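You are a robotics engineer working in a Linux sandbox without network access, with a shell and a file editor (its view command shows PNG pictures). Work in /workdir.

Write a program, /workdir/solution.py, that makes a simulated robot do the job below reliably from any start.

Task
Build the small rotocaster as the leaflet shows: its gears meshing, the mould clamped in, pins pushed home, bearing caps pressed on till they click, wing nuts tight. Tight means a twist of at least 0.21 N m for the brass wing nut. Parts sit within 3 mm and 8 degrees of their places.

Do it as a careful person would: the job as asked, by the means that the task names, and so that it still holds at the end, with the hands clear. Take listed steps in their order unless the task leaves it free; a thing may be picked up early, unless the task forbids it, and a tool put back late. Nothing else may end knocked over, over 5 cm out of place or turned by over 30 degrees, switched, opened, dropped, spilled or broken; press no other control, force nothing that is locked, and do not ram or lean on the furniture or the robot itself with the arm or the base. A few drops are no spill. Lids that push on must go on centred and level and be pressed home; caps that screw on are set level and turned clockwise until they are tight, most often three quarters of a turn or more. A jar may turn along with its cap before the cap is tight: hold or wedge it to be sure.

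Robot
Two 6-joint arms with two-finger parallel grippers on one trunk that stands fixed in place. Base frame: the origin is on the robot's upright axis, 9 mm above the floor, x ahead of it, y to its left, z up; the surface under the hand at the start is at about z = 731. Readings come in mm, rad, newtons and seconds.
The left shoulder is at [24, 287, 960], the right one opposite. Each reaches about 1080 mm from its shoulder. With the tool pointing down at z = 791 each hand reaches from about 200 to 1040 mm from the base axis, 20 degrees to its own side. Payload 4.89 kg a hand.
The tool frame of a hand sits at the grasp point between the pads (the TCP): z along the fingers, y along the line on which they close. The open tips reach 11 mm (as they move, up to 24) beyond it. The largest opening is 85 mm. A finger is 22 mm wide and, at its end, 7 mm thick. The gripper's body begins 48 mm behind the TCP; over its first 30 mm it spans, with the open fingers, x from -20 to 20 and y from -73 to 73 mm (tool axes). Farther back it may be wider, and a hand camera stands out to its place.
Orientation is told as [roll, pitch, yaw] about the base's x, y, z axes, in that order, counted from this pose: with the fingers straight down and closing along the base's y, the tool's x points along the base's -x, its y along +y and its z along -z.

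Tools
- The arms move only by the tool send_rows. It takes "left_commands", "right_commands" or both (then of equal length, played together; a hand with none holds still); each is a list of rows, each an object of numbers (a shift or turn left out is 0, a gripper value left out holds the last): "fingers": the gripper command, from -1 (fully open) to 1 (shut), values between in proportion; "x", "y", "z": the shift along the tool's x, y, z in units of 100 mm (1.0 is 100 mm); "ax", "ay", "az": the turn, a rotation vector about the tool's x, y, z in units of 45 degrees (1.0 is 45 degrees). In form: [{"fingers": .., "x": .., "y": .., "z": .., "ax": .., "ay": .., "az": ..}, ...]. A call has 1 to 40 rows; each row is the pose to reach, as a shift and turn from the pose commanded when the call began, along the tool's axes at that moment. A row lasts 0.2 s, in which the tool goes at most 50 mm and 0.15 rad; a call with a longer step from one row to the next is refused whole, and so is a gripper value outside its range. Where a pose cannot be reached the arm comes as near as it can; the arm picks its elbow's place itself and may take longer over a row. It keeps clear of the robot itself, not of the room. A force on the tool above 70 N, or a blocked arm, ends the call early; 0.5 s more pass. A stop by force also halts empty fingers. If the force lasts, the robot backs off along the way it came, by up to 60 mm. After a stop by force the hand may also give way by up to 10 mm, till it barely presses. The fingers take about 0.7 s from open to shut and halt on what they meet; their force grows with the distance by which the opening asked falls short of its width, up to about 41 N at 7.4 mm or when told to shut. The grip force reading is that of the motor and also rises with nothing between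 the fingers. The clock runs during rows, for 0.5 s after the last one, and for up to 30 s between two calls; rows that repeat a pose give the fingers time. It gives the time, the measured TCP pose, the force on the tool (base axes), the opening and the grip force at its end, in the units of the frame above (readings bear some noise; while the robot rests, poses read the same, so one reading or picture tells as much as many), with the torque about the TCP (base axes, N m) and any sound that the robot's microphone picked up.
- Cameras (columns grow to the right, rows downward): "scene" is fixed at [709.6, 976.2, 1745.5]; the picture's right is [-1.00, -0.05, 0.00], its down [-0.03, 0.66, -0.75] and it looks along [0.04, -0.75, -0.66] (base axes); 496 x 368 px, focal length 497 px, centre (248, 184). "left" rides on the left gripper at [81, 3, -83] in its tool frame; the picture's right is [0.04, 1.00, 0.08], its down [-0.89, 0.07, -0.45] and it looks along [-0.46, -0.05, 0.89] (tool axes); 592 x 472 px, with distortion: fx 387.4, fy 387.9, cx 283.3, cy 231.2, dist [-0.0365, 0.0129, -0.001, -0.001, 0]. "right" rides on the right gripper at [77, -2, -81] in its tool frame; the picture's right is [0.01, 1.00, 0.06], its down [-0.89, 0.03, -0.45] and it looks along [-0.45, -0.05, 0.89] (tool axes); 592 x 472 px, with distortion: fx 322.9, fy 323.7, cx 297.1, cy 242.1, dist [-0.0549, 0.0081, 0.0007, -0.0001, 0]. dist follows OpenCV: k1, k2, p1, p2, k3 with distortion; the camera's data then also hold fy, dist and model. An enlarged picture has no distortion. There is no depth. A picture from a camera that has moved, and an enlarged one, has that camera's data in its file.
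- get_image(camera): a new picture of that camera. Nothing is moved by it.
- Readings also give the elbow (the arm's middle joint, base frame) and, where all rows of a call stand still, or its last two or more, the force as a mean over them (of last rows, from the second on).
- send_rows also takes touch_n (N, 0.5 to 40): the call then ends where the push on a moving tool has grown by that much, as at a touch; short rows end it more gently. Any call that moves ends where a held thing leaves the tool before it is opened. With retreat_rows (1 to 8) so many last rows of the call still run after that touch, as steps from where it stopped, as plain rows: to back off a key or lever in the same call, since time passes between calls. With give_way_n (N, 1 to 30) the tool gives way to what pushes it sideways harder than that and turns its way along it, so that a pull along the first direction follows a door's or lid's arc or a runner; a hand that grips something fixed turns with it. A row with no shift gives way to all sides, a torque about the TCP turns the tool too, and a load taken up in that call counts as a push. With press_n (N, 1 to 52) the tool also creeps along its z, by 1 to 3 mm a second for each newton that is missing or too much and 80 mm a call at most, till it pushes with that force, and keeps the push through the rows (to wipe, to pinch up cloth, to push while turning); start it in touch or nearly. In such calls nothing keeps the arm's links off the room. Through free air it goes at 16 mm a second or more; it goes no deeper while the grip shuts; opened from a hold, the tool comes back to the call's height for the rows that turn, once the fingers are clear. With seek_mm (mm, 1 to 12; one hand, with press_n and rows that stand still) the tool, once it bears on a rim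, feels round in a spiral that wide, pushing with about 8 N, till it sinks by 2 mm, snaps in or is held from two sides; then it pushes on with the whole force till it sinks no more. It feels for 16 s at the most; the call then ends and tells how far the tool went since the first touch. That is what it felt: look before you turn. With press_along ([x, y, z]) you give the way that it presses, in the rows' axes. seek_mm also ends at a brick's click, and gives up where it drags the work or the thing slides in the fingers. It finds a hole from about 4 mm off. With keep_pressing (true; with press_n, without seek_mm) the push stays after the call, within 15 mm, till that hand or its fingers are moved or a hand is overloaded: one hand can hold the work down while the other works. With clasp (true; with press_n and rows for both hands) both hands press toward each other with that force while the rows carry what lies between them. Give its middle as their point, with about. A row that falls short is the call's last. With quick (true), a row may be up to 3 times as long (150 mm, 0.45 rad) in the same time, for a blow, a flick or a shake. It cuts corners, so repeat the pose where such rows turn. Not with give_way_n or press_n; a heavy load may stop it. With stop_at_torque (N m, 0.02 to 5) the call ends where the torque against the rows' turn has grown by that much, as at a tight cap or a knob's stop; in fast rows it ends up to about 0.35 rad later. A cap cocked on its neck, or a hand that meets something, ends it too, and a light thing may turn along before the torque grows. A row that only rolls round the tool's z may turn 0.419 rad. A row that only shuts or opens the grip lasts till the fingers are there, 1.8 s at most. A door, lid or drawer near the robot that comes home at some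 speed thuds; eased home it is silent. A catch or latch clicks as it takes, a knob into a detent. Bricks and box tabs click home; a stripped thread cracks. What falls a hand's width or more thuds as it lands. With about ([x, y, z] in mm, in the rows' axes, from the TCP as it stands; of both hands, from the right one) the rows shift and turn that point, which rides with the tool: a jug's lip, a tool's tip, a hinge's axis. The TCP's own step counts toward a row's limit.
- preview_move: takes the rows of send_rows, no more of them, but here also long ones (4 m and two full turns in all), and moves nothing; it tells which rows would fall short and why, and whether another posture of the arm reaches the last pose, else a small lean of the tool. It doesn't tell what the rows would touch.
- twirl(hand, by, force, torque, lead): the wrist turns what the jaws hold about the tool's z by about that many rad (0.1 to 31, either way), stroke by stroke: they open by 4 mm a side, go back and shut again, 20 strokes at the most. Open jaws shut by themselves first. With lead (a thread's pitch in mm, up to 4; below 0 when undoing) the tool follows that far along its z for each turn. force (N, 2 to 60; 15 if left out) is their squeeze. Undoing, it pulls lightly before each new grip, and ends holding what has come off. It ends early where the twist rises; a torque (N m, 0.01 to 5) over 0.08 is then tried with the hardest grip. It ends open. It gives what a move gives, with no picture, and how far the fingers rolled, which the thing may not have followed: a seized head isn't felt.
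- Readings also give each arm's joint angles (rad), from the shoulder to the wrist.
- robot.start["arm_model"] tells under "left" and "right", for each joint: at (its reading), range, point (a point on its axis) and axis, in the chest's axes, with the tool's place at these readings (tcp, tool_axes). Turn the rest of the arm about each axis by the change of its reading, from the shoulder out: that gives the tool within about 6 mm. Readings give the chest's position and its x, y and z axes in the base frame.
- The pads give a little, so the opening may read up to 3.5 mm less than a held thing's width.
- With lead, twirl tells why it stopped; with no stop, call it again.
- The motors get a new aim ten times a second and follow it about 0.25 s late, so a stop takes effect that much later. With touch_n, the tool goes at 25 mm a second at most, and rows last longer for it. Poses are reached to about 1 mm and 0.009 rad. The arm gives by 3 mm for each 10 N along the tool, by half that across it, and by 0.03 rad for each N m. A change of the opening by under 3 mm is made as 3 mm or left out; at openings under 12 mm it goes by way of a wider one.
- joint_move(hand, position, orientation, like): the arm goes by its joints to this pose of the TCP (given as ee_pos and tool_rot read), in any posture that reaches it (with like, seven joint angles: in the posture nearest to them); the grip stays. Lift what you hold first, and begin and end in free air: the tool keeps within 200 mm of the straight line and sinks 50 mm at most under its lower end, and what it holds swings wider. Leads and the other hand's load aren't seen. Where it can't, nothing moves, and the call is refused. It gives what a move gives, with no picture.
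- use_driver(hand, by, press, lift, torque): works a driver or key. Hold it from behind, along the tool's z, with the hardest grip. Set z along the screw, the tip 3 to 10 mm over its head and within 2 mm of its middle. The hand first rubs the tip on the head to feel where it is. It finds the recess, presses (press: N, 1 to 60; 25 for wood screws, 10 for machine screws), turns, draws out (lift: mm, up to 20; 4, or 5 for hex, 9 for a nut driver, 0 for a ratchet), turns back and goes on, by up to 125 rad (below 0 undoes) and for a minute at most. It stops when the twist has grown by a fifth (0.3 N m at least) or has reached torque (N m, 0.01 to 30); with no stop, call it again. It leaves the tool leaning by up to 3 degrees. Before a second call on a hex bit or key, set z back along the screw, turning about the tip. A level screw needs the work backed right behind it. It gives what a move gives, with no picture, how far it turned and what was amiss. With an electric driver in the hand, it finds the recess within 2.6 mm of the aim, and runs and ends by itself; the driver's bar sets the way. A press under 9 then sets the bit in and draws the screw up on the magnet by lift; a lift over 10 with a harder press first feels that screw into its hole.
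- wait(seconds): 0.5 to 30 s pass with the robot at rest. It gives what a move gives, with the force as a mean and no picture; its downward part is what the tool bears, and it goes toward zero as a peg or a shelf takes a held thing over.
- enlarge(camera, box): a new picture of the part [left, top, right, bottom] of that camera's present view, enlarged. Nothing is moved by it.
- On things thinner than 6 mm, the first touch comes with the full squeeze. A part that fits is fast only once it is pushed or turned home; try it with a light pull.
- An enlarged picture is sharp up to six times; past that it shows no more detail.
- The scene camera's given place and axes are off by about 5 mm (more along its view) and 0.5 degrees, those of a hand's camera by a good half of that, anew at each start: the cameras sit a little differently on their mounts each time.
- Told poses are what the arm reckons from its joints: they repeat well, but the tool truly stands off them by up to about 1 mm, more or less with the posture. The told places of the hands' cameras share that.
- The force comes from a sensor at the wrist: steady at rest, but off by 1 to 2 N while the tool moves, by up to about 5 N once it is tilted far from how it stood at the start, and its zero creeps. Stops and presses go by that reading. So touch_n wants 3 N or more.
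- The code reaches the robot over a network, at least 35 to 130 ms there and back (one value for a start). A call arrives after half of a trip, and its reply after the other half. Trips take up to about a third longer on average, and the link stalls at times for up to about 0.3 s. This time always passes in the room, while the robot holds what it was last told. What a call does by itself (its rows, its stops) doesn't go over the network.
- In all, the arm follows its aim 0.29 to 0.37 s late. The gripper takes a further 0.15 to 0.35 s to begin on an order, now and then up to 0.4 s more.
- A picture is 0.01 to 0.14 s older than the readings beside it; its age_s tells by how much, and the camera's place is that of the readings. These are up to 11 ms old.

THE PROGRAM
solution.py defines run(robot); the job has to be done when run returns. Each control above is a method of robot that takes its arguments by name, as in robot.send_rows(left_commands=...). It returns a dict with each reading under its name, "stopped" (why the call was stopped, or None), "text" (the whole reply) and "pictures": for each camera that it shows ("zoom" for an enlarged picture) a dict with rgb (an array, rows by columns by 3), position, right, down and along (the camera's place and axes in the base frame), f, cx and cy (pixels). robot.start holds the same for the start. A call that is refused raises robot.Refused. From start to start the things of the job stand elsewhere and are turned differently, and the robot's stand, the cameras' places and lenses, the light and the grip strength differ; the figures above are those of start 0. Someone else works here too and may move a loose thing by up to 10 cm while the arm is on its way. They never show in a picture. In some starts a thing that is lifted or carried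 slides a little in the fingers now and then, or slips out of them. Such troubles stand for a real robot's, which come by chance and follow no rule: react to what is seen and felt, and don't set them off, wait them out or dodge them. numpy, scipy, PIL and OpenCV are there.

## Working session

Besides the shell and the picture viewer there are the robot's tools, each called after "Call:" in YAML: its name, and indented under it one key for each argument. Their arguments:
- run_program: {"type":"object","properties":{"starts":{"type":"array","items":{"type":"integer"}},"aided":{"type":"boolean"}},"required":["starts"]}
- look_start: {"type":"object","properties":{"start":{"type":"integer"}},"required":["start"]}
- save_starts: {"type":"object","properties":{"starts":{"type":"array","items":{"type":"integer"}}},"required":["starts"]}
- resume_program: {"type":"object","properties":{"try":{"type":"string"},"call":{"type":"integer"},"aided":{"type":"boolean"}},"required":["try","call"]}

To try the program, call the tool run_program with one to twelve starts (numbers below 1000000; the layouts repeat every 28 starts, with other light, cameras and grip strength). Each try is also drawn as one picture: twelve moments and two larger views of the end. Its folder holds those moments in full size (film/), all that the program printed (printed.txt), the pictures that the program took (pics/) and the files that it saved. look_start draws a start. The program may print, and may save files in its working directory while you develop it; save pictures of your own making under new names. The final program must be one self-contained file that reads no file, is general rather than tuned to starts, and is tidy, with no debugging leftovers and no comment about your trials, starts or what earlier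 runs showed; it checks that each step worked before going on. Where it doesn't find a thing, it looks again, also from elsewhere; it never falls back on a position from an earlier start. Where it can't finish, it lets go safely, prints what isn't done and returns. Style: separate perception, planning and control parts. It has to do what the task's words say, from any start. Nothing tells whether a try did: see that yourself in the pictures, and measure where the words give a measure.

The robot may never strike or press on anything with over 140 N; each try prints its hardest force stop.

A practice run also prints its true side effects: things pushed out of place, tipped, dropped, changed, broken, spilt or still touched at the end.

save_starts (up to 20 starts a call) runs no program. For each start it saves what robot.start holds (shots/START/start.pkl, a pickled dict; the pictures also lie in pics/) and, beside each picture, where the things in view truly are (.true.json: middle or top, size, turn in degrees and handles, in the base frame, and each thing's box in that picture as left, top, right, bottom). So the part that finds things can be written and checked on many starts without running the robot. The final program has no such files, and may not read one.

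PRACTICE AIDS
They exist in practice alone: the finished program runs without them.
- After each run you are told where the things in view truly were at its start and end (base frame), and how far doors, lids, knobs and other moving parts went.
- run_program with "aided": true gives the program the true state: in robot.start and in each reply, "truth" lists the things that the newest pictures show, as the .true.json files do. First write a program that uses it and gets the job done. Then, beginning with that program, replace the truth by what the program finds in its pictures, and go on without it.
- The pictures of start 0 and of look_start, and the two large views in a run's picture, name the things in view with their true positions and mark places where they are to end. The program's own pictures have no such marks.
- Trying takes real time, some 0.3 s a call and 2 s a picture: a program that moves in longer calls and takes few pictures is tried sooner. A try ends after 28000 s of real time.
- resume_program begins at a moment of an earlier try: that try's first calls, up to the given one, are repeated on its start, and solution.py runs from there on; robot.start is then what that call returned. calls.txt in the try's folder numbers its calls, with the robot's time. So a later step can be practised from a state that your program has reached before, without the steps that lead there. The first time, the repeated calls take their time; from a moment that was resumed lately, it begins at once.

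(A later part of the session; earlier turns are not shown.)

```bash
cd /workdir; cat src/55_grasps.py
```

```text
# ======================================================================================================================
# Planning: grasps, places to set parts down, and the machine's site
# ======================================================================================================================

APPROACH, LIFT = 55.0, 30.0
TIP_ROOM = 1.3
BRACING_WIDTH = 32.0


@dataclass
class Grasps:
    """Ways to hold a part: the tool's poses in its frame, the widths held and how poor each is.

    With a skew, the hand comes turned about the upright, and the closing fingers turn the part into line.
    """
    frames: np.ndarray
    widths: np.ndarray
    costs: np.ndarray
    points: np.ndarray
    skews: np.ndarray

    def __getitem__(self, index):
        return Grasps(self.frames[index], self.widths[index], self.costs[index], self.points[index], self.skews[index])

    def tools(self, frame, skewed=False):
        tools = frame @ self.frames
        if skewed:
            pivots, spins = apply(frame, self.points), turns(self.skews[..., None] * Z)
            tools[..., :3, 3] -= pivots
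            tools[..., :3, :] = spins @ tools[..., :3, :]
            tools[..., :3, 3] += pivots
        return tools

    def lowest(self, frame):
        """The height of the gripper's lowest point for each grasp on a part at the frame."""
        tools = self.tools(frame)
        heights = tools[:, 2, 3].copy()
        for width in np.unique(self.widths):
            corners = gripper_boxes(round(width)).corners.reshape(-1, 3)
            heights[self.widths == width] += (tools[self.widths == width, 2, :3] @ corners.T).min(1)
        return heights


@lru_cache(maxsize=None)
def all_grasps(name, scale, skews=(0.0,), offsets=(0,)):
    pinches = {}
    for pinch, same in itertools.product(KIT[name].pinches, Part(name, scale, np.eye(4)).same_poses(np.eye(4))):
        point, axis = apply(same, np.multiply(pinch.point, scale)), same[:3, :3] @ pinch.axis
        pinches[tuple(np.r_[point, np.abs(axis)].round(1))] = Pinch(point, axis, pinch.width * scale, pinch.cost)
    rows = []
    for pinch, side, angle in itertools.product(pinches.values(), SIDES, range(0, 360, 10)):
        closing = side * pinch.axis
        pointing = turn(angle * DEG * closing) @ frame_along(closing)[:, 0]
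        axes = np.stack([cross(closing, pointing), closing, pointing], 1)
        for depth, skew, offset in itertools.product((11, 8, 6, 4, 2, 0, -2.5), skews, offsets):
            rows.append((pose(pinch.point + axes @ (offset, 0, depth - tip_reach(pinch.width)), axes), pinch.width,
                         pinch.cost + (11 - depth + abs(offset)) / 6 + 12 * abs(skew), pinch.point, skew))
    return Grasps(*map(np.array, zip(*rows)))


@dataclass
class Station:
    """A grasp at work in one place: the part's pose, the tool's, the opening for coming and going, and its cost."""
    frame: np.ndarray
    tool: np.ndarray
    opening: float
    cost: float


@dataclass
class Transfer:
    """How an arm takes a part and where it puts it."""
    arm: object
    part: Part
    grasp: Grasps
    pick: Station
    put: Station

    @property
    def cost(self):
        return self.grasp.costs + self.pick.cost + self.put.cost


@dataclass
class Place:
    """A pose at which an arm is to take or leave a part, which leaves or comes by the lead.

    The hand needs so much room there, and may lean and roll so far. A lasting place must still be within reach
    once the whole machine stands.
    """
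    world: World
    arm: object
    part: Part
    frame: np.ndarray
    lead: np.ndarray
    is_pick: bool = False
    is_lasting: bool = False
    room: float = 2.5
    lean: float = np.pi / 2
    roll: float = np.pi

    @cached_property
    def obstacles(self):
        to_come = [working_room(self.world.base.at(self.world.site), with_hands=False)] * self.is_lasting
        return Boxes.join([self.world.obstacles([self.part], with_table=False), *to_come])

    def costs(self, grasps):
        """What each grasp costs here, by the arm's reach and the table alone."""
        model, tools = self.arm.model, grasps.tools(self.frame, self.is_pick)
        led = tools.copy()
        led[:, :3, 3] += self.lead
        sound = ((grasps.lowest(self.frame) > self.world.floor + TIP_ROOM) & (model.slack(led) > 0)
                 & (model.slack(backed_off(tools, APPROACH)) > 0) & (-tools[:, 2, 2] > np.cos(self.lean) - 1e-3)
                 & (model.roll(tools) < self.roll))
        return np.where(sound, strain(model, tools) + self.arm.dislike(tools), np.inf)

    def station(self, grasp, cost):
        """The grasp at work here, or None where there is no room for it."""
        tool, own = grasp.tools(self.frame, self.is_pick), self.part.at(self.frame).boxes
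        if gripper_boxes(round(grasp.widths + 3)).moved(grasp.frames).gap(self.part.shape.boxes, 2) < 0.5:
            return None
        skew = abs(grasp.skews) * self.is_pick
        for spare in (18, 11, 6, 4):
            opening = grasp.widths / np.cos(skew) + 22 * np.tan(skew) + spare
            if opening > WIDEST or gripper_boxes(round(opening)).moved(tool).gap(own, 3) < 1.5:
                continue
            if all(self.arm.body(at, opening).gap(self.obstacles, 5) > self.room for at in (
                    tool, backed_off(tool, APPROACH / 2), backed_off(tool, APPROACH), shifted(tool, self.lead))):
                return Station(self.frame, tool, opening, cost)
        return None

    def best(self, grasps, most):
        """The cheapest grasps that have room here, one for each way of pointing, with their stations."""
        costs, chosen = self.costs(grasps), {}
        for k in np.argsort(costs + grasps.costs)[:min(np.isfinite(costs).sum(), 1500)]:
            key = tuple(np.r_[grasps.frames[k, :3, 1:3].ravel(), grasps.skews[k]].round(2))
            if len(chosen) < most and key not in chosen and (station := self.station(grasps[k], costs[k])):
                chosen[key] = k, station
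        return grasps[[k for k, _ in chosen.values()]], [station for _, station in chosen.values()]


def pick_place(world, arm, part, is_lasting=False):
    return Place(world, arm, part, part.pose, LIFT * Z, is_pick=True, is_lasting=is_lasting)


def standing_grasps(part, skews=(0.0,)):
    """The grasps with which the part can stand upright on the table."""
    grasps = all_grasps(part.name, round(part.scale, 4), skews)
    return grasps[grasps.lowest(laid_down(part, np.eye(3), np.zeros(3)).pose) > TIP_ROOM]


def stays_in_reach(world, arms, part):
    """Whether the part can still be taken once the whole machine stands."""
    grasps = all_grasps(part.name, round(part.scale, 4))
    return any(pick_place(world, arm, part, is_lasting=True).best(grasps, 1)[1] for arm in arms)


def seat_places(world, arm, part, seat):
    host = world.host(seat)
    if seat.backing and seat.direction(host)[1] * arm.model.side > 0:
        return []
    lead = -seat.direction(host) * (seat.depth + 20)
    limits = {"lean": 0.05, "roll": -1.8} if seat.name == "wing nut" else {"lean": 1.0}
    return [Place(world, arm, part, frame, lead, room=1.2, **limits) for frame in seat.poses(part, host)]


def cheapest_transfer(pairs, grasps, limit=np.inf, tries=700):
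    """The cheapest transfer among pairs of places to pick from and to put at, or None."""
    costs = np.array([(pick.costs(grasps), put.costs(grasps)) for pick, put in pairs])
    totals = costs.sum(1) + grasps.costs
    for index in np.argsort(totals, axis=None)[:min((totals < limit).sum(), tries)]:
        pair, k = np.unravel_index(index, totals.shape)
        pick = pairs[pair][0].station(grasps[k], costs[pair, 0, k])
        put = pick and pairs[pair][1].station(grasps[k], costs[pair, 1, k])
        if put:
            return Transfer(pairs[pair][0].arm, pairs[pair][0].part, grasps[k], pick, put)
    return None


def transfer_to_seat(world, arms, part, seat):
    pairs = [(pick_place(world, arm, part), put) for arm in arms for put in seat_places(world, arm, part, seat)]
    return cheapest_transfer(pairs, all_grasps(part.name, round(part.scale, 4)), limit=7.5)


def transfer_along_table(world, arms, part, frame):
    pairs = [tuple(Place(world, arm, part, end, Z) for end in (part.pose, frame)) for arm in arms]
    return cheapest_transfer(pairs, all_grasps(part.name, round(part.scale, 4)))


def has_room(world, arm, tool):
    """Whether the arm can take a pose without touching anything but its load."""
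    return arm.model.slack(tool) > 0 and arm.body(tool).gap(world.obstacles([arm.held]), 2) > -0.5


def bracing_pose(world, arm, seat):
    """The pose in which the arm's finger tips stand right behind the seat's backing, or None."""
    way = seat.direction(world.host(seat))
    touch = apply(world.base.pose, np.multiply(seat.backing, world.scale)) + 1.5 * way
    tools = []
    for lean, skew, side in itertools.product(range(20, 61, 10), (0, 10, -10, 20, -20), SIDES):
        closing = side * turn(skew * DEG * way) @ unit(cross(Z, way))
        pointing = turn(lean * DEG * side * closing) @ cross(side * closing, way)
        outward = cross(pointing, side * closing)
        tools.append(pose(touch - tip_reach(BRACING_WIDTH) * pointing + 11 * outward,
                          np.stack([cross(closing, pointing), closing, pointing], 1)))
    obstacles = Boxes.join([world.obstacles(), arm.other.body()])
    tools = [tool for tool in tools if arm.model.slack(shifted(tool, 30 * way)) > 0 < arm.model.slack(tool) and all(
        arm.body(shifted(tool, back * way), BRACING_WIDTH).gap(obstacles, 5) > 2.5 for back in (3, 15, 30))]
    return min(tools, key=lambda tool: strain(arm.model, tool), default=None)


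def free_spots(world, part, toward, attitude=np.eye(3)):
    """Yields lists of poses at which the part can stand well apart from all else, those near a point first."""
    others = world.obstacles([part], with_table=False)
    kept_free = Boxes.join([swept_room(world.base, world.site), working_room(world.base.at(world.site))])
    places = np.array([(x, y, world.floor) for x in range(560, 1000, 30) for y in range(-840, 841, 30)])
    crowded = world.table.covered(world.besides(part), 30)
    places = places[~crowded[tuple(world.table.grid.index(places).T)] & (world.table.room_at(places[:, None]) > 40)]
    rim = 25 if attitude[2, 2] > 0.95 else 80
    for position in sorted(places, key=lambda place: norm(place[:2] - toward[:2])):
        spots = [laid_down(part, turn(yaw * DEG * Z) @ attitude, position) for yaw in range(0, 360, 30)]
        spots = [spot.pose for spot in spots if world.table.room_at(spot.corners) > rim
                 and spot.boxes.gap(kept_free) > 10 and spot.boxes.gap(others) > 28]
        if spots:
            yield spots


def resting_attitude(part, grip, width):
    """The least tilt from upright at which a part can be let down on the table with a grip, and its attitude then."""
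    for tilt, same in itertools.product(np.linspace(0, np.pi, 37), part.same_poses(np.eye(4))):
        closing, pointing = (same @ grip)[:3, 1:3].T
        attitude = turn(tilt * unit(cross(pointing, -Z) + 1e-3 * closing)) @ same[:3, :3]
        tool = laid_down(part, attitude, np.zeros(3)).pose @ grip
        if tool[2, 2] < -0.4 and gripper_boxes(round(width)).moved(tool).reach(-Z) < 7:
            break
    return tilt, attitude


def resting_station(world, arm, part, grip, width):
    """A station at which the arm can let the part down as nearly upright as the grip allows, or None."""
    obstacles, opening = world.obstacles([part], with_table=False), min(WIDEST, width + 12)
    attitude, toward = resting_attitude(part, grip, width)[1], np.r_[720, part.centre[1]]
    for spots in itertools.islice(free_spots(world, part, toward, attitude), 150):
        frame = min(spots, key=lambda spot: strain(arm.model, spot @ grip))
        tool = frame @ grip
        tool = shifted(tool, max(0, world.floor + TIP_ROOM + arm.body(tool, opening).reach(-Z),
                                 world.floor + TIP_ROOM + arm.body(tool, width).reach(-Z)) * Z)
        if all(arm.model.slack(at) > 10 and arm.body(at, opening).gap(obstacles, 6) > 5
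               for at in (tool, shifted(tool, LIFT * Z), backed_off(tool, APPROACH))):
            return Station(frame, tool, opening, 0)
    return None


def transfer_over(world, arms, part):
    """A transfer that turns a fallen part as far toward upright as one grip can, and leaves the rest to its weight."""
    options = []
    for arm in arms:
        grasps = all_grasps(part.name, round(part.scale, 4), offsets=(0, 8, -8))
        grasps, stations = pick_place(world, arm, part).best(grasps, 40)
        for k, station in enumerate(stations):
            tilt = resting_attitude(part, grasps.frames[k], grasps.widths[k])[0]
            options.append((station.cost + grasps.costs[k] + 8 * tilt, arm, grasps[k], station))
    for _, arm, grasp, station in sorted(options, key=lambda option: option[0])[:5]:
        if put := resting_station(world, arm, part, grasp.frames, grasp.widths):
            return Transfer(arm, part, grasp, station, put)
    return None


def transfer_aside(world, arms, part, seat=None):
    """A transfer to a free spot on the table: one from which the part can go to the seat, or else a handy one."""
    def choices(places, grasps, most):
        return [entry for place in places if (entry := (place.arm, *place.best(grasps, most)))[2]]

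    def cheapest(entries, spot):
        options = []
        for arm, grasps, stations in entries:
            place = Place(world, arm, part, spot, LIFT * Z, is_lasting=True, room=4)
            options += [(cost + grasps.costs[k] + stations[k].cost, place, grasps[k], stations[k], cost)
                        for k, cost in enumerate(place.costs(grasps)) if cost < np.inf]
        for _, place, grasp, station, cost in sorted(options, key=lambda option: option[0])[:6]:
            if there := place.station(grasp, cost):
                return Transfer(place.arm, part, grasp, station, there)
        return None

    part.pose = max(part.same_poses(part.pose), key=lambda frame: frame[2, 2].round(1))
    plain, starts = standing_grasps(part), [pick_place(world, arm, part) for arm in arms]
    picks = choices(starts, plain, 60) or choices(starts, standing_grasps(part, (-0.25, 0.25, -0.5, 0.5)), 60)
    sequels = seat and choices([place for arm in arms for place in seat_places(world, arm, part, seat)], plain, 20)
    best, least = None, np.inf
    toward = np.r_[700, 0] if seat else np.r_[min(part.centre[0], 750), part.centre[1]]
    for count, spots in enumerate(free_spots(world, part, toward) if picks else []):
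        for spot in spots:
            first = cheapest(picks, spot)
            second = first and first.cost < least and (cheapest(sequels, spot) if seat else first.put)
            if second and first.cost + second.cost + count / 20 < least:
                best, least = first, first.cost + second.cost + count / 20
        if least < 4 + count / 3:
            break
    return best


def working_room(base, with_hands=True):
    """The room that the machine takes up, with that of the hands at work on its ends."""
    solids = [box(356, 206, (0, 250)), box(356, 256, (90, 250))]
    if with_hands:
        solids += [box(440, 90, (26, 70)), box(520, 60, (26, 70)), box(540, 110, (70, 110)), box(590, 190, (110, 250))]
    boxes = Boxes.of(solids)
    return replace(boxes, centres=boxes.centres * base.scale, halves=boxes.halves * base.scale).moved(base.pose)


def swept_room(base, site):
    return Boxes.join([working_room(base.at(between(base.pose, site, share)), False) for share in np.linspace(0, 1, 5)])


def choose_site(world, arms):
    """A pose for the base, with the crank's end to the left, that both arms work at with ease and that is soon cleared."""
    options = []
    for x, y, yaw in itertools.product(range(660, 841, 20), range(-200, 201, 25), range(70, 111, 5)):
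        site = pose((x, y, world.floor), turn(yaw * DEG * Z))
        studs, ends = (np.array([tool_down(point) for point in apply(site, world.scale * np.array(points))])
                       for points in ([(0, 47, 230), (0, -47, 230)], [(200, 0, 150), (-200, 0, 150)]))
        slack = min(np.max([arm.model.slack(studs) for arm in arms], 0).min(),
                    *(arm.model.slack(end) for arm, end in zip(arms, ends)))
        if slack > 25 and world.table.room_at(world.base.at(site).corners) > 20:
            options.append((max(0, 80 - slack) / 25 + ((y + 40) / 90) ** 2 + ((yaw - 90) / 20) ** 2, site))
    best, least = None, np.inf
    for cost, site in sorted(options, key=lambda option: option[0]):
        if cost < least:
            taken = Boxes.join([swept_room(world.base, site), working_room(world.base.at(site))])
            cost += sum(0.6 + (part.shape.radius / 70) ** 2 for part in world.loose() if part.boxes.gap(taken, 2) < 1)
            if cost < least:
                best, least = site, cost
    return best
```

```bash
cd /workdir; cat src/60_control.py src/65_looking.py
```

```text
# ======================================================================================================================
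# Control: the arms
# ======================================================================================================================

MOST_ROWS = 40


def steps_between(start, goal, shift=ROW_SHIFT, angle=ROW_TURN):
    """Poses, one to a row, on the straight way from the start to the goal."""
    way = difference(goal, start)
    count = int(max(norm(way[:3]) / shift, norm(way[3:]) / angle)) + 1
    return [between(start, goal, (k + 1) / count) for k in range(count)]


class Arm:
    """One arm with its gripper and its camera. The aim is its commanded pose, the tool its measured one."""

    def __init__(self, rig, hand):
        self.rig, self.hand = rig, hand
        self.model = ArmModel(hand, rig.robot.start)
        self.held, self.hold, self.dropped = None, None, None
        self.whim = np.zeros((3, 3))
        self.read(rig.robot.start)
        self.aim = self.tool
        self.camera = Camera()
        self.lens = View(rig.robot.start["pictures"][hand], self.camera, None)
        self.mount = inverse(self.tool) @ self.lens.told

    def read(self, reply):
        self.tool = tool_down(reply[f"{self.hand}_ee_pos"], *reply[f"{self.hand}_tool_rot"])
        self.width = reply[f"{self.hand}_width"]
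        self.force = np.array(reply.get(f"{self.hand}_mean force", reply[f"{self.hand}_wrist_force"]))
        self.torque = np.array(reply[f"{self.hand}_wrist_torque"])
        self.carry_along()

    def carry_along(self):
        if self.held:
            self.held.pose = self.tool @ self.hold

    def take(self, part):
        """Notes that the part, as it now stands, rides with the tool."""
        self.held, self.hold = part, inverse(self.tool) @ part.pose

    @property
    def roll(self):
        return self.model.roll(self.tool)

    @property
    def other(self):
        return next(arm for arm in self.rig.arms if arm is not self)

    @property
    def eye(self):
        return (self.tool @ self.mount)[:3, 3]

    def faces(self, point):
        """Whether the point is near the middle of the camera's view."""
        return unit(apply(inverse(self.tool @ self.mount), point))[2] > 0.99

    def dislike(self, tools):
        """A cost by the tool's attitude. Its whim is drawn anew after a setback, so that a new try goes another way."""
        return np.sum(tools[..., :3, :3] * self.whim, (-2, -1))

    def body(self, tool=None, width=None):
        tool, width = self.tool if tool is None else tool, self.width if width is None else width
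        return Boxes.join([gripper_boxes(round(width)).moved(tool), self.model.links(tool)])

    def rows(self, poses, opening=None):
        rows = []
        for frame in poses:
            step = inverse(self.aim) @ frame
            values = np.r_[step[:3, 3] / 100, turn_vector(step[:3, :3]) / (45 * DEG)]
            rows.append(dict(zip(("x", "y", "z", "ax", "ay", "az"), values.tolist())))
            if opening is not None:
                rows[-1]["fingers"] = float(np.clip(1 - 2 * opening / WIDEST, -1, 1))
        return rows

    def follow(self, poses, opening=None, rest=0, **options):
        """Goes through the poses, one to a row, and rests for some rows. Tells why it was stopped, if it was."""
        return self.rig.follow({self: poses + poses[-1:] * rest}, opening, **options)

    def move(self, goal, speed=ROW_SHIFT, **options):
        """Takes the aim straight to the goal, at so many mm a row."""
        return self.follow(steps_between(self.aim, goal, speed, min(ROW_TURN, speed / 150)), **options)

    def steer(self, goal, speed=15, rest=2, **options):
        """Takes the measured tool, which must be at rest, straight to the goal."""
        self.aim = self.tool
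        return self.move(goal, speed, rest=rest, **options)

    def settle(self, goal, point, way, tolerance=0.3):
        """Steers to the goal, and comes anew till a point in the tool's frame is true across the way.

        The arm leaves out very small changes and lands a little differently each time.
        """
        self.steer(goal)
        for count in range(8):
            off = difference(goal, self.tool, point)[:3]
            if norm(cross(off, way)) < tolerance * (1 + count / 8):
                break
            aim = shifted(self.aim, 0.6 * off)
            self.follow([shifted(aim, 2 - 3 * way)] * 2 + [aim], rest=1)

    def way_left(self, home, way):
        return way @ difference(home, self.tool)[:3]

    def advance(self, home, way, beyond, **options):
        """Goes slowly along a way, without any change across it, to a little beyond a pose."""
        return self.shift(way * (self.way_left(home, way) + beyond), 2, **options)

    def seek(self, way):
        """Feels round for the hole on whose rim the held part bears."""
        self.follow([self.aim] * 3, press_n=10, seek_mm=4, press_along=(way @ self.aim[:3, :3]).tolist())
        trace("seek", self.rig.robot.text)
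        self.aim = self.tool

    def push(self, way, force, until=None):
        """Pushes ever harder, up to a force or till a sound is heard, and eases off. Tells whether it was heard."""
        free, heard = self.force, bool(until) and until in self.rig.heard
        for _ in range(30):
            load = free - self.force
            if heard or load @ way > force:
                break
            self.shift(way * np.clip(0.4 * (force - load @ way), 1.5, 5) + 0.1 * cross(way, cross(way, load)), 3, rest=1)
            heard = bool(until) and until in self.rig.heard
        trace("pushed", free - self.force, heard)
        for _ in range(8):
            if (load := (free - self.force) @ way) > 6:
                self.shift(-0.27 * load * way, 5, rest=1)
        return heard

    def spin(self, angle, speed, **options):
        """Rolls the tool about its own axis, by so many rad a row."""
        angles = np.linspace(0, angle, int(np.ceil(abs(angle) / speed)) + 1)[1:]
        return self.follow([self.aim @ pose(rotation=turn(step * Z)) for step in angles], **options)

    def shift(self, way, speed=15, **options):
        return self.move(shifted(self.aim, way), speed, **options)

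    def set_fingers(self, opening):
        return self.follow([self.aim] * 2, opening)

    def look(self, points=None, margin=12.0):
        """A view of all that the camera sees, or one enlarged about the given points."""
        low, high = np.zeros(2), self.lens.size
        if points is not None:
            local = apply(inverse(self.tool @ self.mount @ self.camera.frame), points)
            scale = self.lens.focal / np.maximum(local[:, 2:], 20)
            low, high = (np.clip(pick((local[:, :2] + way * margin) * scale, 0) + self.lens.middle, 0, self.lens.size)
                         for pick, way in ((np.min, -1), (np.max, 1)))
            half = self.lens.size * max(*((high - low) / self.lens.size), 1 / 6) / 2
            middle = np.clip((low + high) / 2, half, self.lens.size - half)
            low, high = middle - half, middle + half
        reply = self.rig.robot.enlarge(camera=self.hand, box=[round(float(v)) for v in (*low, *high)])
        picture = reply["pictures"]["zoom"]
        self.tool = camera_frame(picture) @ inverse(self.mount)
        self.carry_along()
        return View(picture, self.camera, Boxes.join([arm.body() for arm in self.rig.arms]))


class Rig:
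    """The robot with its two arms."""

    def __init__(self, robot):
        self.robot = robot
        self.arms = [Arm(self, hand) for hand in HANDS]
        self.heard = ""

    def call(self, control, **arguments):
        try:
            reply = getattr(self.robot, control)(**arguments)
        except self.robot.Refused as refusal:
            raise Setback(f"the robot refused a move: {refusal}") from refusal
        for arm in self.arms:
            arm.read(reply)
        self.heard = reply["text"].partition("heard:")[2]
        trace("reply", reply["stopped"], self.heard)
        for arm in self.arms:
            if arm.held and (arm.width < 2 or f"({arm.hand} hand): the held thing left" in reply["text"]):
                arm.held, arm.dropped, arm.aim = None, arm.held, arm.tool
                raise Setback(f"the {arm.dropped.name} has slipped out of the fingers")
        return reply["stopped"]

    def follow(self, ways, opening=None, **options):
        """Plays the arms' lists of poses together."""
        length = max(map(len, ways.values()))
        for first in range(0, length, MOST_ROWS):
            pieces = {arm: (way + way[-1:] * (length - len(way)))[first:first + MOST_ROWS] for arm, way in ways.items()}
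            stopped = self.call("send_rows", **options,
                                **{f"{arm.hand}_commands": arm.rows(piece, opening) for arm, piece in pieces.items()})
            for arm, piece in pieces.items():
                arm.aim = arm.tool if stopped else piece[-1]
            if stopped:
                return stopped
        return None
# ======================================================================================================================
# Control: going places and looking
# ======================================================================================================================

# Poses of the left tool, mirrored for the right one, from which the table is looked over: place and told angles.
SURVEY = [
    (735, 140, 1090, 0, 10, 0), (835, 150, 1055, 0, -3, 0), (840, 400, 1055, 0, -3, 0), (840, 650, 1055, 0, -3, 0),
    (735, 650, 1090, 0, 10, 0), (735, 390, 1090, 0, 10, 0), (640, 330, 980, 0, -45, 0), (740, 330, 990, 0, 0, 95),
    (760, 330, 990, 0, 0, 160), (740, 400, 990, -15, 0, -90), (760, 260, 1000, 25, 15, 0),
]


def survey(rig):
    """Looks the table over with both hands' cameras."""
    views = []
    for stop in SURVEY:
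        ways = {}
        for arm in rig.arms:
            x, y, z, *angles = np.multiply(stop, (1, arm.model.side, 1, arm.model.side * DEG, DEG, arm.model.side * DEG))
            goal = tool_down((x, y, z), *angles)
            ways[arm] = glide(arm.model, arm.aim, goal) + [goal] * 3
        if rig.follow(ways):
            raise Setback("an arm was stopped while the table was looked over")
        views += [arm.look() for arm in rig.arms]
    return views


class Scout:
    """Takes the arms from place to place, and keeps what is known of the parts up to date."""

    def __init__(self, arms, world):
        self.arms, self.world = arms, world

    def try_travel(self, arm, goal, opening=None, roundabout=True):
        """Takes the arm to the goal if there is a clear way, and tells whether there was."""
        route = Surroundings(self.world, arm).route(goal, opening, roundabout)
        trace("route", self.world, arm, goal, opening, route)
        if route and (stopped := arm.follow(route, opening, rest=2)):
            raise Setback(f"the {arm.hand} arm was stopped on its way: {stopped}")
        return bool(route)

    def park(self, arm):
        goal = parking_pose(arm, self.world.floor)
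        return norm(difference(goal, arm.aim)) < 5 or self.try_travel(arm, goal)

    def travel(self, arm, goal, opening=None):
        """Takes the arm to the goal; unless there is a plain way, the other arm is first taken away."""
        if not self.try_travel(arm, goal, opening, roundabout=False):
            self.park(arm.other)
            if not self.try_travel(arm, goal, opening):
                raise Setback(f"there is no clear way for the {arm.hand} arm")

    def face(self, arm, focus, distance, worth):
        """Takes the arm's camera to a good place to see a point from, and tells whether it got there."""
        poses = viewing_poses(self.world, arm, focus, distance, worth)
        return any(self.try_travel(arm, tool) for tool in itertools.islice(poses, 6))

    def look_round(self, focus, spread, distance, count=3):
        """Views from several sides of what lies within a spread about a point."""
        arm = min(self.arms, key=lambda arm: norm(arm.model.root - focus))
        self.park(arm.other)
        views, corners = [], focus + spread * np.r_[np.eye(3), -np.eye(3)]
        while len(views) < count:
            worth = searching_worth(self.world, focus, spread / 2, [view.eye for view in views])
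            if not self.face(arm, focus, distance, worth):
                break
            views.append(arm.look(corners))
        return views

    def search(self, name, place):
        """Looks for a missing part round a place, and then closely at what seems to be it."""
        world = self.world
        views = self.look_round(np.r_[place[:2], world.floor + 35], 250, 400)
        trace("dump", world, name, place, views)
        if len(views) > 1:
            world.review(views)
            if part := world.spot(name, views, place):
                top = np.r_[part.centre[:2], part.boxes.reach(Z) - 2]
                world.add_stray(part, self.look_round(top, 1.3 * part.shape.radius, 200 + part.shape.radius) or views)

    def search_last_places(self):
        """Looks for the parts that have gone missing, round where they were last."""
        world = self.world
        for name, place in list(world.last_places):
            if name in world.missing():
                self.search(name, place)
        world.last_places = [(name, place) for name, place in world.last_places if name in world.missing()]

    def search_all_over(self, name):
        for place in self.world.table.spread_places():
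            if not self.world.loose(name):
                self.search(name, place)
        if not self.world.loose(name):
            raise Setback(f"the {name} wasn't found")
```

```bash
cd /workdir; cat src/70_skills.py src/80_job.py
```

```text
# ======================================================================================================================
# Control: taking parts, setting them down and fitting them in
# ======================================================================================================================

HOVER = 6.0
CAP_FORCE = 55.0
NUT_TWIST = 0.33
NUT_PITCH = 1.2
NUT_OPENING = 40.0


class Handler(Scout):
    """Moves parts about on the table."""

    def grip(self, transfer, is_loose=True):
        """Closes the fingers on the part; on a loose one once a close look has shown that it is still there."""
        arm, part, grasp = transfer.arm, transfer.part, transfer.grasp
        self.travel(arm, backed_off(transfer.pick.tool, APPROACH), transfer.pick.opening)
        if is_loose:
            self.world.confirm(part, arm.look(part.corners, 20))
        moved = difference(part.pose, transfer.pick.frame, grasp.points)
        if norm(moved[:3]) > 3 or norm(moved[3:]) > 0.1:
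            raise Setback(f"the {part.name} has shifted")
        tool = grasp.tools(part.pose, skewed=True)
        if not (arm.steer(backed_off(tool, 35), rest=0) or arm.move(tool, touch_n=8)):
            arm.set_fingers(0)
            trace("grip", part.name, arm.hand, arm.width - grasp.widths, transfer.cost, grasp.costs, np.arccos(-0.99999 * tool[2, 2]) / DEG)
            if -3 < arm.width - grasp.widths < 2:
                part.pose = arm.tool @ inverse(grasp.frames)
                return arm.take(part)
        self.release(arm, max(transfer.pick.opening, arm.width + 6))
        if part in self.world.loose():
            self.world.forget(part)
        raise Setback(f"the fingers didn't close properly on the {part.name}")

    def carry(self, transfer, lead):
        """Takes the part to where its way into its new place begins."""
        self.grip(transfer)
        if stopped := transfer.arm.shift(LIFT * Z, 10):
            raise Setback(f"the {transfer.part.name} couldn't be lifted: {stopped}")
        self.travel(transfer.arm, shifted(transfer.put.tool, lead))

    def back_off(self, arm):
        arm.move(within_reach(arm.model, backed_off(arm.aim, APPROACH)), rest=2)
        arm.aim = arm.tool

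    def release(self, arm, opening):
        arm.held = None
        arm.set_fingers(opening)
        self.back_off(arm)

    def set_down(self, arm, station):
        """Lowers the held part, which may have slid in the fingers, till it touches the table, and lets go."""
        part = arm.held
        if not arm.steer(shifted(station.tool, 16 * Z), rest=0, touch_n=5):
            arm.shift(-18 * Z, 2, touch_n=4)
        self.release(arm, station.opening)
        part.pose = station.frame
        if abs(part.pose[2, 2]) < 0.999:
            return self.world.forget(part)
        self.world.confirm(part, arm.look(part.corners, 20))

    def move_aside(self, transfer):
        self.carry(transfer, LIFT * Z)
        self.set_down(transfer.arm, transfer.put)

    def put_away(self, arm):
        """Sets what the arm holds down on a free spot."""
        if not (station := resting_station(self.world, arm, arm.held, inverse(arm.hold), arm.width)):
            raise Setback(f"there is no place to set the {arm.held.name} down")
        self.travel(arm, shifted(station.tool, LIFT * Z))
        self.set_down(arm, station)

    def free_hands(self):
        for arm in self.arms:
            if arm.held:
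                self.put_away(arm)
            if arm.dropped:
                trace("dropped", arm.dropped.name, arm.dropped.centre - Z * self.world.floor)
                if arm.dropped is not self.world.base:
                    self.world.forget(arm.dropped)
                arm.dropped = None
                self.back_off(arm)

    def slide(self, transfer):
        """Draws a part over the table to its new place."""
        arm, part = transfer.arm, transfer.part
        self.park(arm.other)
        self.grip(transfer)
        stopped = arm.move(transfer.put.tool, 8, touch_n=15)
        self.release(arm, transfer.put.opening)
        self.world.confirm(part, arm.look())
        if stopped:
            self.world.review(self.look_round(part.centre, 250, 400))
            raise Setback(f"the {part.name} met something on its way")


class Fitter(Handler):
    """Builds parts onto the machine. While one hand brings a part, the other's camera watches from the side."""

    def watch(self, arm, part, seat):
        host = self.world.host(seat)
        worth = measuring_worth(self.world, arm, [part, host], seat.mouth(host))
        if not self.face(arm.other, seat.mouth(host), 260, worth):
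            raise Setback(f"the {seat.name}'s seat can't be watched")

    def measure(self, arm, part, seat):
        """Finds the part, held or in its seat, and the machine in both hands' views. Tells whether that went well."""
        host = self.world.host(seat)
        points = np.r_[part.corners, part.at(seat.frame(host)).corners]
        own, other = arm.look(points), arm.other.look(points)
        trace("dump", self.world, part, arm.tool if arm.held else SEATS.index(seat), own, other)
        guesses = guesses_in_hand(part, arm.tool) if arm.held else guesses_in_seat(part, seat, host)
        return self.world.measure(part, guesses, own, other)

    def line_up(self, arm, seat):
        """Brings the held part right before its seat, and gives the tool's pose with the part home."""
        part, host = arm.held, self.world.host(seat)
        self.watch(arm, part, seat)
        for count in range(4):
            if not self.measure(arm, part, seat):
                self.world.locate_machine([arm.look(), arm.other.look()])
                raise Setback(f"the {part.name} and its seat weren't seen well")
            arm.take(part)
            home, way = part.nearest_pose(seat.poses(part, host)) @ inverse(arm.hold), seat.direction(host)
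            goal = shifted(home, -way * (seat.depth * host.scale + HOVER))
            if not has_room(self.world, arm, home):
                raise Setback(f"the {part.name} has slid too far in the fingers")
            nose = apply(inverse(home) @ seat.frame(host), np.multiply(seat.nose, host.scale))
            off = difference(arm.tool, goal, nose)
            trace("line up", off[:3], off[3:] / DEG)
            if count and norm(cross(off[:3], way)) < 0.45 and norm(off[3:]) < 0.01 + 0.5 / part.shape.radius:
                break
            arm.settle(goal, nose, way)
        return home

    @contextmanager
    def braced(self, arm, seat):
        """Keeps the arm's finger tips behind the machine, for a seat that needs a backing."""
        if not seat.backing:
            yield
            return
        tool, way = bracing_pose(self.world, arm, seat), seat.direction(self.world.host(seat))
        if tool is None:
            raise Setback("the machine can't be held from behind")
        self.travel(arm, shifted(tool, LIFT * way), BRACING_WIDTH)
        arm.steer(tool, 6)
        yield
        arm.shift(LIFT * way)

    def enter(self, arm, seat, home, may_seek):
        """Takes the held part into its seat till it meets something, and tells whether it is past the rim."""
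        way, depth = seat.direction(self.world.host(seat)), seat.depth * self.world.scale
        arm.advance(home, way, 2.5, touch_n=6)
        trace("in", difference(arm.tool, home)[:3])
        if arm.way_left(home, way) < (depth + 3 if seat.name == "wing nut" else depth - min(5, depth / 2)):
            return True
        if may_seek and seat.name != "wing nut":
            arm.seek(way)
            return self.enter(arm, seat, home, False)
        return False

    def make_fast(self, arm, seat, home):
        """Brings a part that has gone in all the way home, and tells whether it clicked where it has to."""
        way = seat.direction(self.world.host(seat))
        if seat.name.endswith("cap"):
            return arm.push(way, CAP_FORCE, until="snap")
        if seat.name == "wing nut":
            self.screw(arm, seat, 2 * np.pi * arm.way_left(home, way) / NUT_PITCH)
            return True
        if seat.backing:
            arm.push(way, 12)
        if arm.way_left(home, way) > 1.5:
            arm.push(way, 50 if seat.backing else 25)
        return True

    def screw(self, arm, seat, angle):
        """Turns the held nut on by an angle, in strokes of half a turn. Ends where it is tight, and tells whether."""
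        nut, stud = arm.held, seat.frame(self.world.host(seat))[:3, 3]
        self.park(arm.other)
        if nut.pose[2, 3] - stud[2] > 4:
            arm.shift(-2 * Z)
            angles = np.arange(0, max(0.1, ROLL_LIMIT - 0.1 - arm.roll), 0.13)
            arm.follow([nudged(arm.aim, np.r_[0, 0, 0, -step * Z], stud) for step in angles])
            angle -= angles[-1]
        arm.held, centred = None, np.r_[nut.centre[:2], stud[2] + 2 + tip_reach(arm.width)]
        arm.set_fingers(NUT_OPENING)
        arm.steer(arm.model.tool(centred, -Z, arm.roll))
        stopped = is_tight = False
        while angle > 0.3 and not is_tight:
            if arm.roll > ROLL_LIMIT - 1:
                arm.set_fingers(NUT_OPENING)
                arm.spin(-np.pi, 0.4)
            if arm.width > NUT_OPENING - 5:
                arm.set_fingers(0)
            if arm.width < 10:
                break
            before = arm.roll
            is_tight = stopped and self.tighten(arm)
            if not is_tight:
                stopped = arm.spin(min(angle, ROLL_LIMIT - 0.1 - arm.roll), 0.3, stop_at_torque=0.08)
            angle -= max(arm.roll - before, 0.3)
        nut.pose = pose(stud, arm.tool[:3, :3] @ FLIPS[1] @ turn(0.4 * bool(is_tight) * Z))
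        return bool(is_tight)

    def tighten(self, arm):
        """Turns on in small steps. The pads slip on the hub of a seated nut till they meet its wings."""
        twists = []
        for count in range(25):
            arm.spin(0.025, 0.025, rest=1)
            twists.append(arm.torque[2])
            if twists[-1] > NUT_TWIST or count > 3 and max(twists[-3:]) < 0.045:
                break
        trace("twists", np.array(twists))
        return twists[-1] > NUT_TWIST

    def check_seated(self, arm, part, seat, is_fast):
        """Looks how the part that the arm has let go sits, and counts it as built on if it is home."""
        world, host = self.world, self.world.host(seat)
        world.built.pop(seat, None)
        if not arm.other.faces(seat.mouth(host)):
            self.watch(arm, part, seat)
        if not self.measure(arm, part, seat):
            world.forget(part)
            raise Setback(f"the {part.name} wasn't seen in its seat")
        trace("seated", part.name, is_fast, seat.offset(part, host)[:3], seat.offset(part, host)[3:] / DEG)
        if not (is_fast and seat.holds(part, host)):
            raise Setback(f"the {part.name} isn't home")
        world.built[seat] = part

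    def fit_in(self, transfer, seat):
        """Takes the part to its seat and makes it fast there; where it catches on the rim, it is lined up anew."""
        arm, way = transfer.arm, seat.direction(self.world.host(seat))
        self.carry(transfer, -way * (seat.depth + 20))
        for count in range(3):
            home = self.line_up(arm, seat)
            before = arm.tool
            with self.braced(arm.other, seat):
                if self.enter(arm, seat, home, may_seek=count or seat.backing):
                    is_fast = self.make_fast(arm, seat, home)
                    self.release(arm, NUT_OPENING if seat.name == "wing nut" else transfer.put.opening)
                    break
                arm.steer(before, 5)
        else:
            raise Setback(f"the {seat.name} didn't go in")
        self.check_seated(arm, transfer.part, seat, is_fast)

    def finish(self, transfer, seat):
        """Grips a part that is in its seat already, and turns it tight or pushes it firmly home."""
        arm, way = transfer.arm, seat.direction(self.world.host(seat))
        with self.braced(arm.other, seat):
            self.grip(transfer, is_loose=False)
            if seat.name == "wing nut":
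                is_fast = self.screw(arm, seat, 60)
                self.release(arm, NUT_OPENING)
            else:
                is_fast = True
                arm.push(way, CAP_FORCE, until="snap")
                self.release(arm, transfer.pick.opening)
        self.check_seated(arm, transfer.part, seat, is_fast)
# ======================================================================================================================
# The job
# ======================================================================================================================

MOST_SETBACKS_IN_A_ROW, MOST_STEPS = 8, 120


class Job:
    """Works through the leaflet, each time doing the first thing that is left to do."""

    def __init__(self, robot):
        self.rig = Rig(robot)
        self.arms = self.rig.arms
        self.world = self.fitter = None
        self.tight_nuts = []
        self.is_checked = False

    def look_over(self):
        world = World([arm.camera for arm in self.arms], survey(self.rig))
        world.site = choose_site(world, self.arms)
        self.world, self.fitter = world, Fitter(self.arms, world)

    def move_one_aside(self, parts, seat=None, spare_neighbours=False):
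        """Moves one of the parts to a free spot, or else one of their neighbours. Tells whether that was possible."""
        world, arms = self.world, self.arms
        neighbours = [other for other in world.loose() if not spare_neighbours and other not in parts
                      and any(other.boxes.gap(part.boxes) < 28 for part in parts)]
        transfers = itertools.chain(
            (transfer_aside(world, arms, part, seat) for part in parts),
            (transfer_over(world, arms, part) for part in parts),
            (transfer_aside(world, arms, part) for part in neighbours))
        if transfer := next(filter(None, transfers), None):
            self.fitter.move_aside(transfer)
        return bool(transfer)

    def parts_in(self, room):
        return sorted((part for part in self.world.loose() if part.boxes.gap(room, 2) < 0),
                      key=lambda part: part.shape.radius)

    def place_base(self):
        """Clears the base's way to its site, or draws it there."""
        world = self.world
        if blockers := self.parts_in(swept_room(world.base, world.site)):
            if not self.move_one_aside(blockers):
                raise Setback(f"the {blockers[0].name} is in the way and can't be moved")
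        elif transfer := transfer_along_table(world, self.arms, world.base, world.site):
            self.fitter.slide(transfer)
        else:
            raise Setback("the base can't be reached")

    def tidy(self, seat):
        """Moves one part that is in the way of the work, or would get out of reach. Tells whether there was one."""
        world = self.world
        open_seats = [other for other in SEATS if other not in world.built and world.host(other)]
        parts = self.parts_in(working_room(world.base)) + [
            part for part in world.loose() if part.name != seat.name and not stays_in_reach(world, self.arms, part)]
        parts = [part for part in dict.fromkeys(parts) if not any(
            other.name == part.name and other.guides(part, world.host(other)) for other in open_seats)]
        return self.move_one_aside(parts, spare_neighbours=True)

    def build(self, seat):
        """Fills the seat, or brings a part for it to where it can be gripped in the right way."""
        world = self.world
        if not world.loose(seat.name):
            return self.fitter.search_all_over(seat.name)
        started = [part for part in world.loose(seat.name) if seat.guides(part, world.host(seat))]
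        transfers = [transfer_to_seat(world, self.arms, part, seat) for part in started or world.loose(seat.name)]
        if transfer := min(filter(None, transfers), key=lambda transfer: transfer.cost, default=None):
            (self.fitter.finish if started else self.fitter.fit_in)(transfer, seat)
        elif started or not self.move_one_aside(world.loose(seat.name), seat):
            raise Setback(f"there is no grip that takes the {seat.name} to its seat")

    def tighten(self, seat):
        if not (transfer := transfer_to_seat(self.world, self.arms, self.world.built[seat], seat)):
            raise Setback("a wing nut can't be reached")
        self.fitter.finish(transfer, seat)
        self.tight_nuts.append(transfer.part)

    def left_to_do(self):
        """The steps that are left, as (what it is, how it is done). Both nuts are run down before they are tightened."""
        world = self.world
        if not world:
            return [("find the parts and build the machine", self.look_over)]
        steps = []
        if not world.built and norm(world.base.corners - world.base.at(world.site).corners).max() > 25:
            steps.append(("bring the base within reach", self.place_base))
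        for seat in SEATS:
            if seat is SEATS[-1]:
                steps += [("tighten a wing nut", partial(self.tighten, nut)) for nut in reversed(SEATS)
                          if nut.name == "wing nut" and world.built.get(nut) not in self.tight_nuts]
            if seat not in world.built:
                steps.append((f"fit the {seat.name}", partial(self.advance, seat)))
        return steps + [("check the machine", self.check)] * (not self.is_checked)

    def advance(self, seat):
        self.world.site, self.is_checked = self.world.base.pose, False
        if not self.tidy(seat):
            self.build(seat)

    def check(self):
        self.world.review(self.fitter.look_round(self.world.base.centre + 90 * Z, 220, 400, count=4))
        self.is_checked = True

    def work(self):
        setbacks = 0
        for _ in range(MOST_STEPS):
            trace("checkpoint", self)
            count = len(self.left_to_do())
            try:
                if self.world:
                    self.fitter.free_hands()
                    self.fitter.search_last_places()
                if not self.left_to_do():
                    return
                self.left_to_do()[0][1]()
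                setbacks *= len(self.left_to_do()) == count
            except Setback as setback:
                trace("setback", setback)
                setbacks += 1
                if setbacks > MOST_SETBACKS_IN_A_ROW:
                    raise
            for arm in self.arms:
                arm.whim = DICE.normal(0, 0.3 * min(setbacks // 2, 2), (3, 3))
        raise Setback("the work got no further")

    def withdraw(self):
        """Sets down what the hands hold and takes them away from the work."""
        if self.fitter:
            self.fitter.free_hands()
            for arm in 2 * self.arms:
                self.fitter.park(arm)


def run(robot):
    job = Job(robot)
    for step in (job.work, job.withdraw):
        try:
            step()
        except Setback as setback:
            print(f"Stopped: {setback}.")
    left = [what for what, _ in job.left_to_do()]
    print(f"Not done: {', '.join(left)}." if left else "The rotocaster is built.")
```

```bash
cd /workdir; cat dev/plan1.py dev/det1.py dev/vs.py dev/truth.py dev/st1.py; ls runs | tail -8; ls runs/022_start12 | head -20; df -h /workdir | tail -1
```

```text
# offline dry run of the planner on the true layouts
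import lib
from sv import *
cv2.setNumThreads(1)
class R: pass
def world_of(s):
    w=World.__new__(World);w.parts=true_parts(s)
    if os.path.exists(f'../tmp/world{s}.pkl'): w=pickle.load(open(f'../tmp/world{s}.pkl','rb'))[0]
    else:
        S=glob.glob(f'/workdir/runs/008_start{s}/survey.pkl')
        if not S: return None
        O=pickle.load(open('../tmp/col.pkl','rb'))[s];w.parts=[Part(n,w.parts[0].scale,p) for n,_,p in O[1]];w.floor=np.median([-p.boxes.reach(-Z) for p in w.parts])
        for p in w.parts: p.pose=laid_down(p,turn(np.arctan2(p.pose[1,0],p.pose[0,0])*Z),np.r_[p.centre[:2],w.floor]).pose
        M={h:Camera(O[2][h]) for h in HANDS};V=[View(p,M[p['hand']],Boxes.join([gripper_boxes(85).moved(tool_of(p['read'],h)) for h in HANDS])) for p in pickle.load(open(S[0],'rb'))]
        for c in M.values(): learn_colours(c,V)
        w.table=TableMap(WORK_AREA,w.floor,V,w.parts);w.base=w.named('base')[0]
    w.machine=[w.base];w.base.pose=max(w.base.same_poses(w.base.pose),key=lambda f:f[1,0]);return w
def d(t): return f'{t.arm.hand[0]}{t.cost:.1f}/{np.arccos(-t.pick.tool[2,2]*.99999)/DEG:.0f}'+('s' if t.grasp.skews else '')
for s in map(int,sys.argv[1:]):
    w=world_of(s)
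    if not w: continue
    t0=time.time();r=R();r.start=pickle.load(open(f'../shots/{s}/start.pkl','rb'));arms=Rig(r).arms
    site=choose_site(w,arms);txt=f'{s} {w.base.pose[:2,3].round()} site {site[:2,3]} {np.arctan2(site[1,0],site[0,0])/DEG:.0f} '
    free=Boxes.join([swept_room(w.base,site),working_room(w.base.at(site))])
    def clear(room,free):
        global txt
        for p in sorted(w.loose(),key=lambda p:p.shape.radius):
            if p.boxes.gap(room)<0:
                t=transfer_aside(w,arms,p,free);txt+=f'[{p.name[:5]} {d(t) if t else "FAIL"}]'
                if t: p.pose=t.put.frame
    clear(swept_room(w.base,site),free)
    t=cheapest_transfer([(Place(w,a,w.base,w.base.pose,Z),Place(w,a,w.base,site,Z)) for a in arms],all_grasps('base',round(w.scale,4)));txt+=f' drag {d(t) if t else "FAIL"} '
    w.base.pose=site;free=working_room(w.base);clear(free,free)
    for seat in SEATS:
        for k in range(3):
            L=w.loose(seat.name)
            if not L: break
            T=[(t.cost,t,p) for p in L if (t:=transfer_to_seat(w,arms,p,seat,7))]
            if T:
                _,t,p=min(T,key=lambda e:e[0]);txt+=f' {seat.name[:2]}:{d(t)}' if t.cost>3.5 else ' '+t.arm.hand[0];p.pose=seat.frame(w.host(seat));w.machine.append(p);break
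            t=transfer_aside(w,arms,L[0],free,seat);txt+=f' <{seat.name} {d(t) if t else "FAIL"}>'
            if t: L[0].pose=t.put.frame
            else: p=L[0];p.pose=seat.frame(w.host(seat));w.machine.append(p);break
    print(txt,round(time.time()-t0),flush=True)
import lib
from sv import *
cv2.setNumThreads(1)
for s in (list(map(int,sys.argv[1:])) or STARTS):
    F={};lib.trace=lambda _,n,q,c:F.setdefault(n,[]).append((q,c))
    t0=time.time();V,M=survey(s);T=true_parts(s);w=World(list(M.values()),V)
    txt=''
    for n,L in F.items():
        A=[]
        for q,c in L:
            if all(norm(c-o)>40 for _,o in A): A.append((q,c))
        txt+=n[:5]+':'+' '.join(f'{q*100:.0f}' for q,_ in A[:KIT[n].count+1])+'|'
    e=[min([norm(p.centre-t.centre) for p in w.named(t.name)] or [999]) for t in T]
    print(s,txt,w.missing(),T[np.argmax(e)].name,round(max(e),1),round(w.scale,4),round(time.time()-t0),flush=True)
    pickle.dump((w,M),open(f'../tmp/world{s}.pkl','wb'))
# vs.py run scale name... : stacks pictures of a run into tmp/a.png
import sys,cv2,glob,numpy as np
d=glob.glob(f'/workdir/runs/{sys.argv[1]}*')[0];k=float(sys.argv[2])
I=[cv2.imread(f'{d}/v{int(n):04d}.jpg') for n in sys.argv[3:]]
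T=[im[:,c:c+640] for im in I for c in range(0,im.shape[1],640)];cols=2 if len(T)<=4 else 4 if len(T)>6 or I[0].shape[1]>640 else 3
T+=[T[0]*0]*(-len(T)%cols)
cv2.imwrite('/workdir/tmp/a.png',cv2.resize(np.vstack([np.hstack(T[i:i+cols]) for i in range(0,len(T),cols)]),None,fx=k,fy=k,interpolation=cv2.INTER_AREA))
import json,numpy as np
def truth(s):
    th={}
    for c in ['scene','left','right']:
        for t in json.load(open(f'/workdir/shots/{s%28}/pics/000_{c}.true.json'))['things']:
            th[(t['name'],tuple(t['centre']))]=t
    return list(th.values())
import lib
from sv import *
def load_views(run,nums,job):
    V=[]
    for n in nums:
        j=json.load(open(f'../runs/{run}/pics/{n}_zoom.json'));j['rgb']=cv2.imread(f'../runs/{run}/pics/{n}_zoom.png')[...,::-1].copy()
        arm=min(job.arms,key=lambda a:abs(a.lens.focal-j['f']));tool=camera_frame(j)@inverse(arm.mount)
        V.append(View(j,arm.camera,arm.body(tool,85)))
    return V
def test(w,name,V,at,true=None):
    t0=time.time();C=[Clues(v,w) for v in V]
    b=Part(name,w.scale,np.eye(4));P=likely_poses(b.shape,C,(np.array(at)-260,np.array(at)+260),w.floor);t2=time.time()
    F=[fitted_freely(b.at(f),V,w.parts,w.floor) for f in P];q,p=max(F,key=lambda e:e[0])
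    ok=lambda p:min(norm(apply(s,p.shape.corners)-true.corners).max() for s in p.same_poses(p.pose))<4
    if true: print(name,'OK' if ok(p) else 'BAD',f'{q:.2f} hits',sum(ok(e[1]) for e in F),'wrong',f'{max([e[0] for e in F if not ok(e[1])],default=0):.2f}',end=' | ',flush=True)
    else: print(name,round(t2-t0,1),round(time.time()-t2,1),' '.join(f'{q*100:.0f}' for q,p in F))
    return p
if __name__=='__main__':
  ims=[]
  for run,ck,name,nums,at in [('022_start13',1,'upright',['108','111','113'],(800,59)),('022_start1',10,'inner frame',['404','406','408'],(735,22))]:
    job,n=pickle.load(open(f'../runs/{run}/ck{ck}.pkl','rb'));w=job.world
    w.parts.remove(min(w.loose(name),key=lambda p:norm(p.centre[:2]-(918,-264))));V=load_views(run,nums,job)
    g=Guess(w.machine,(5,5,1,.003,.003,.05));fit([g],V,w.parts,(10,8,6,4,3,2,1.5),w.floor);print(g.moved,g.agreement)
    p=test(w,name,V,at);print(p.centre)
  for s in map(int,sys.argv[1:]):
    V,M=survey(s);w=World(list(M.values()),V);pickle.dump((w,M),open(f'../tmp/world{s}.pkl','wb'));A=list(w.parts)
    for p in {p.name:p for p in A[1:]}.values():
        w.parts=[o for o in A if o is not p];test(w,p.name,facing(V,p)[:6:2],p.centre[:2]+50,p)
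    print()
018_start5
019_start5
020_start5
021_start5
022_start1
022_start12
022_start13
022_start20
calls.txt
ck0.pkl
ck1.pkl
ck10.pkl
ck11.pkl
ck12.pkl
ck13.pkl
ck14.pkl
ck15.pkl
ck16.pkl
ck2.pkl
ck3.pkl
ck4.pkl
ck5.pkl
ck6.pkl
ck7.pkl
ck8.pkl
ck9.pkl
d0152.pkl
d0156.pkl
/dev/vda        252G  3.4G   78G   5% /
```

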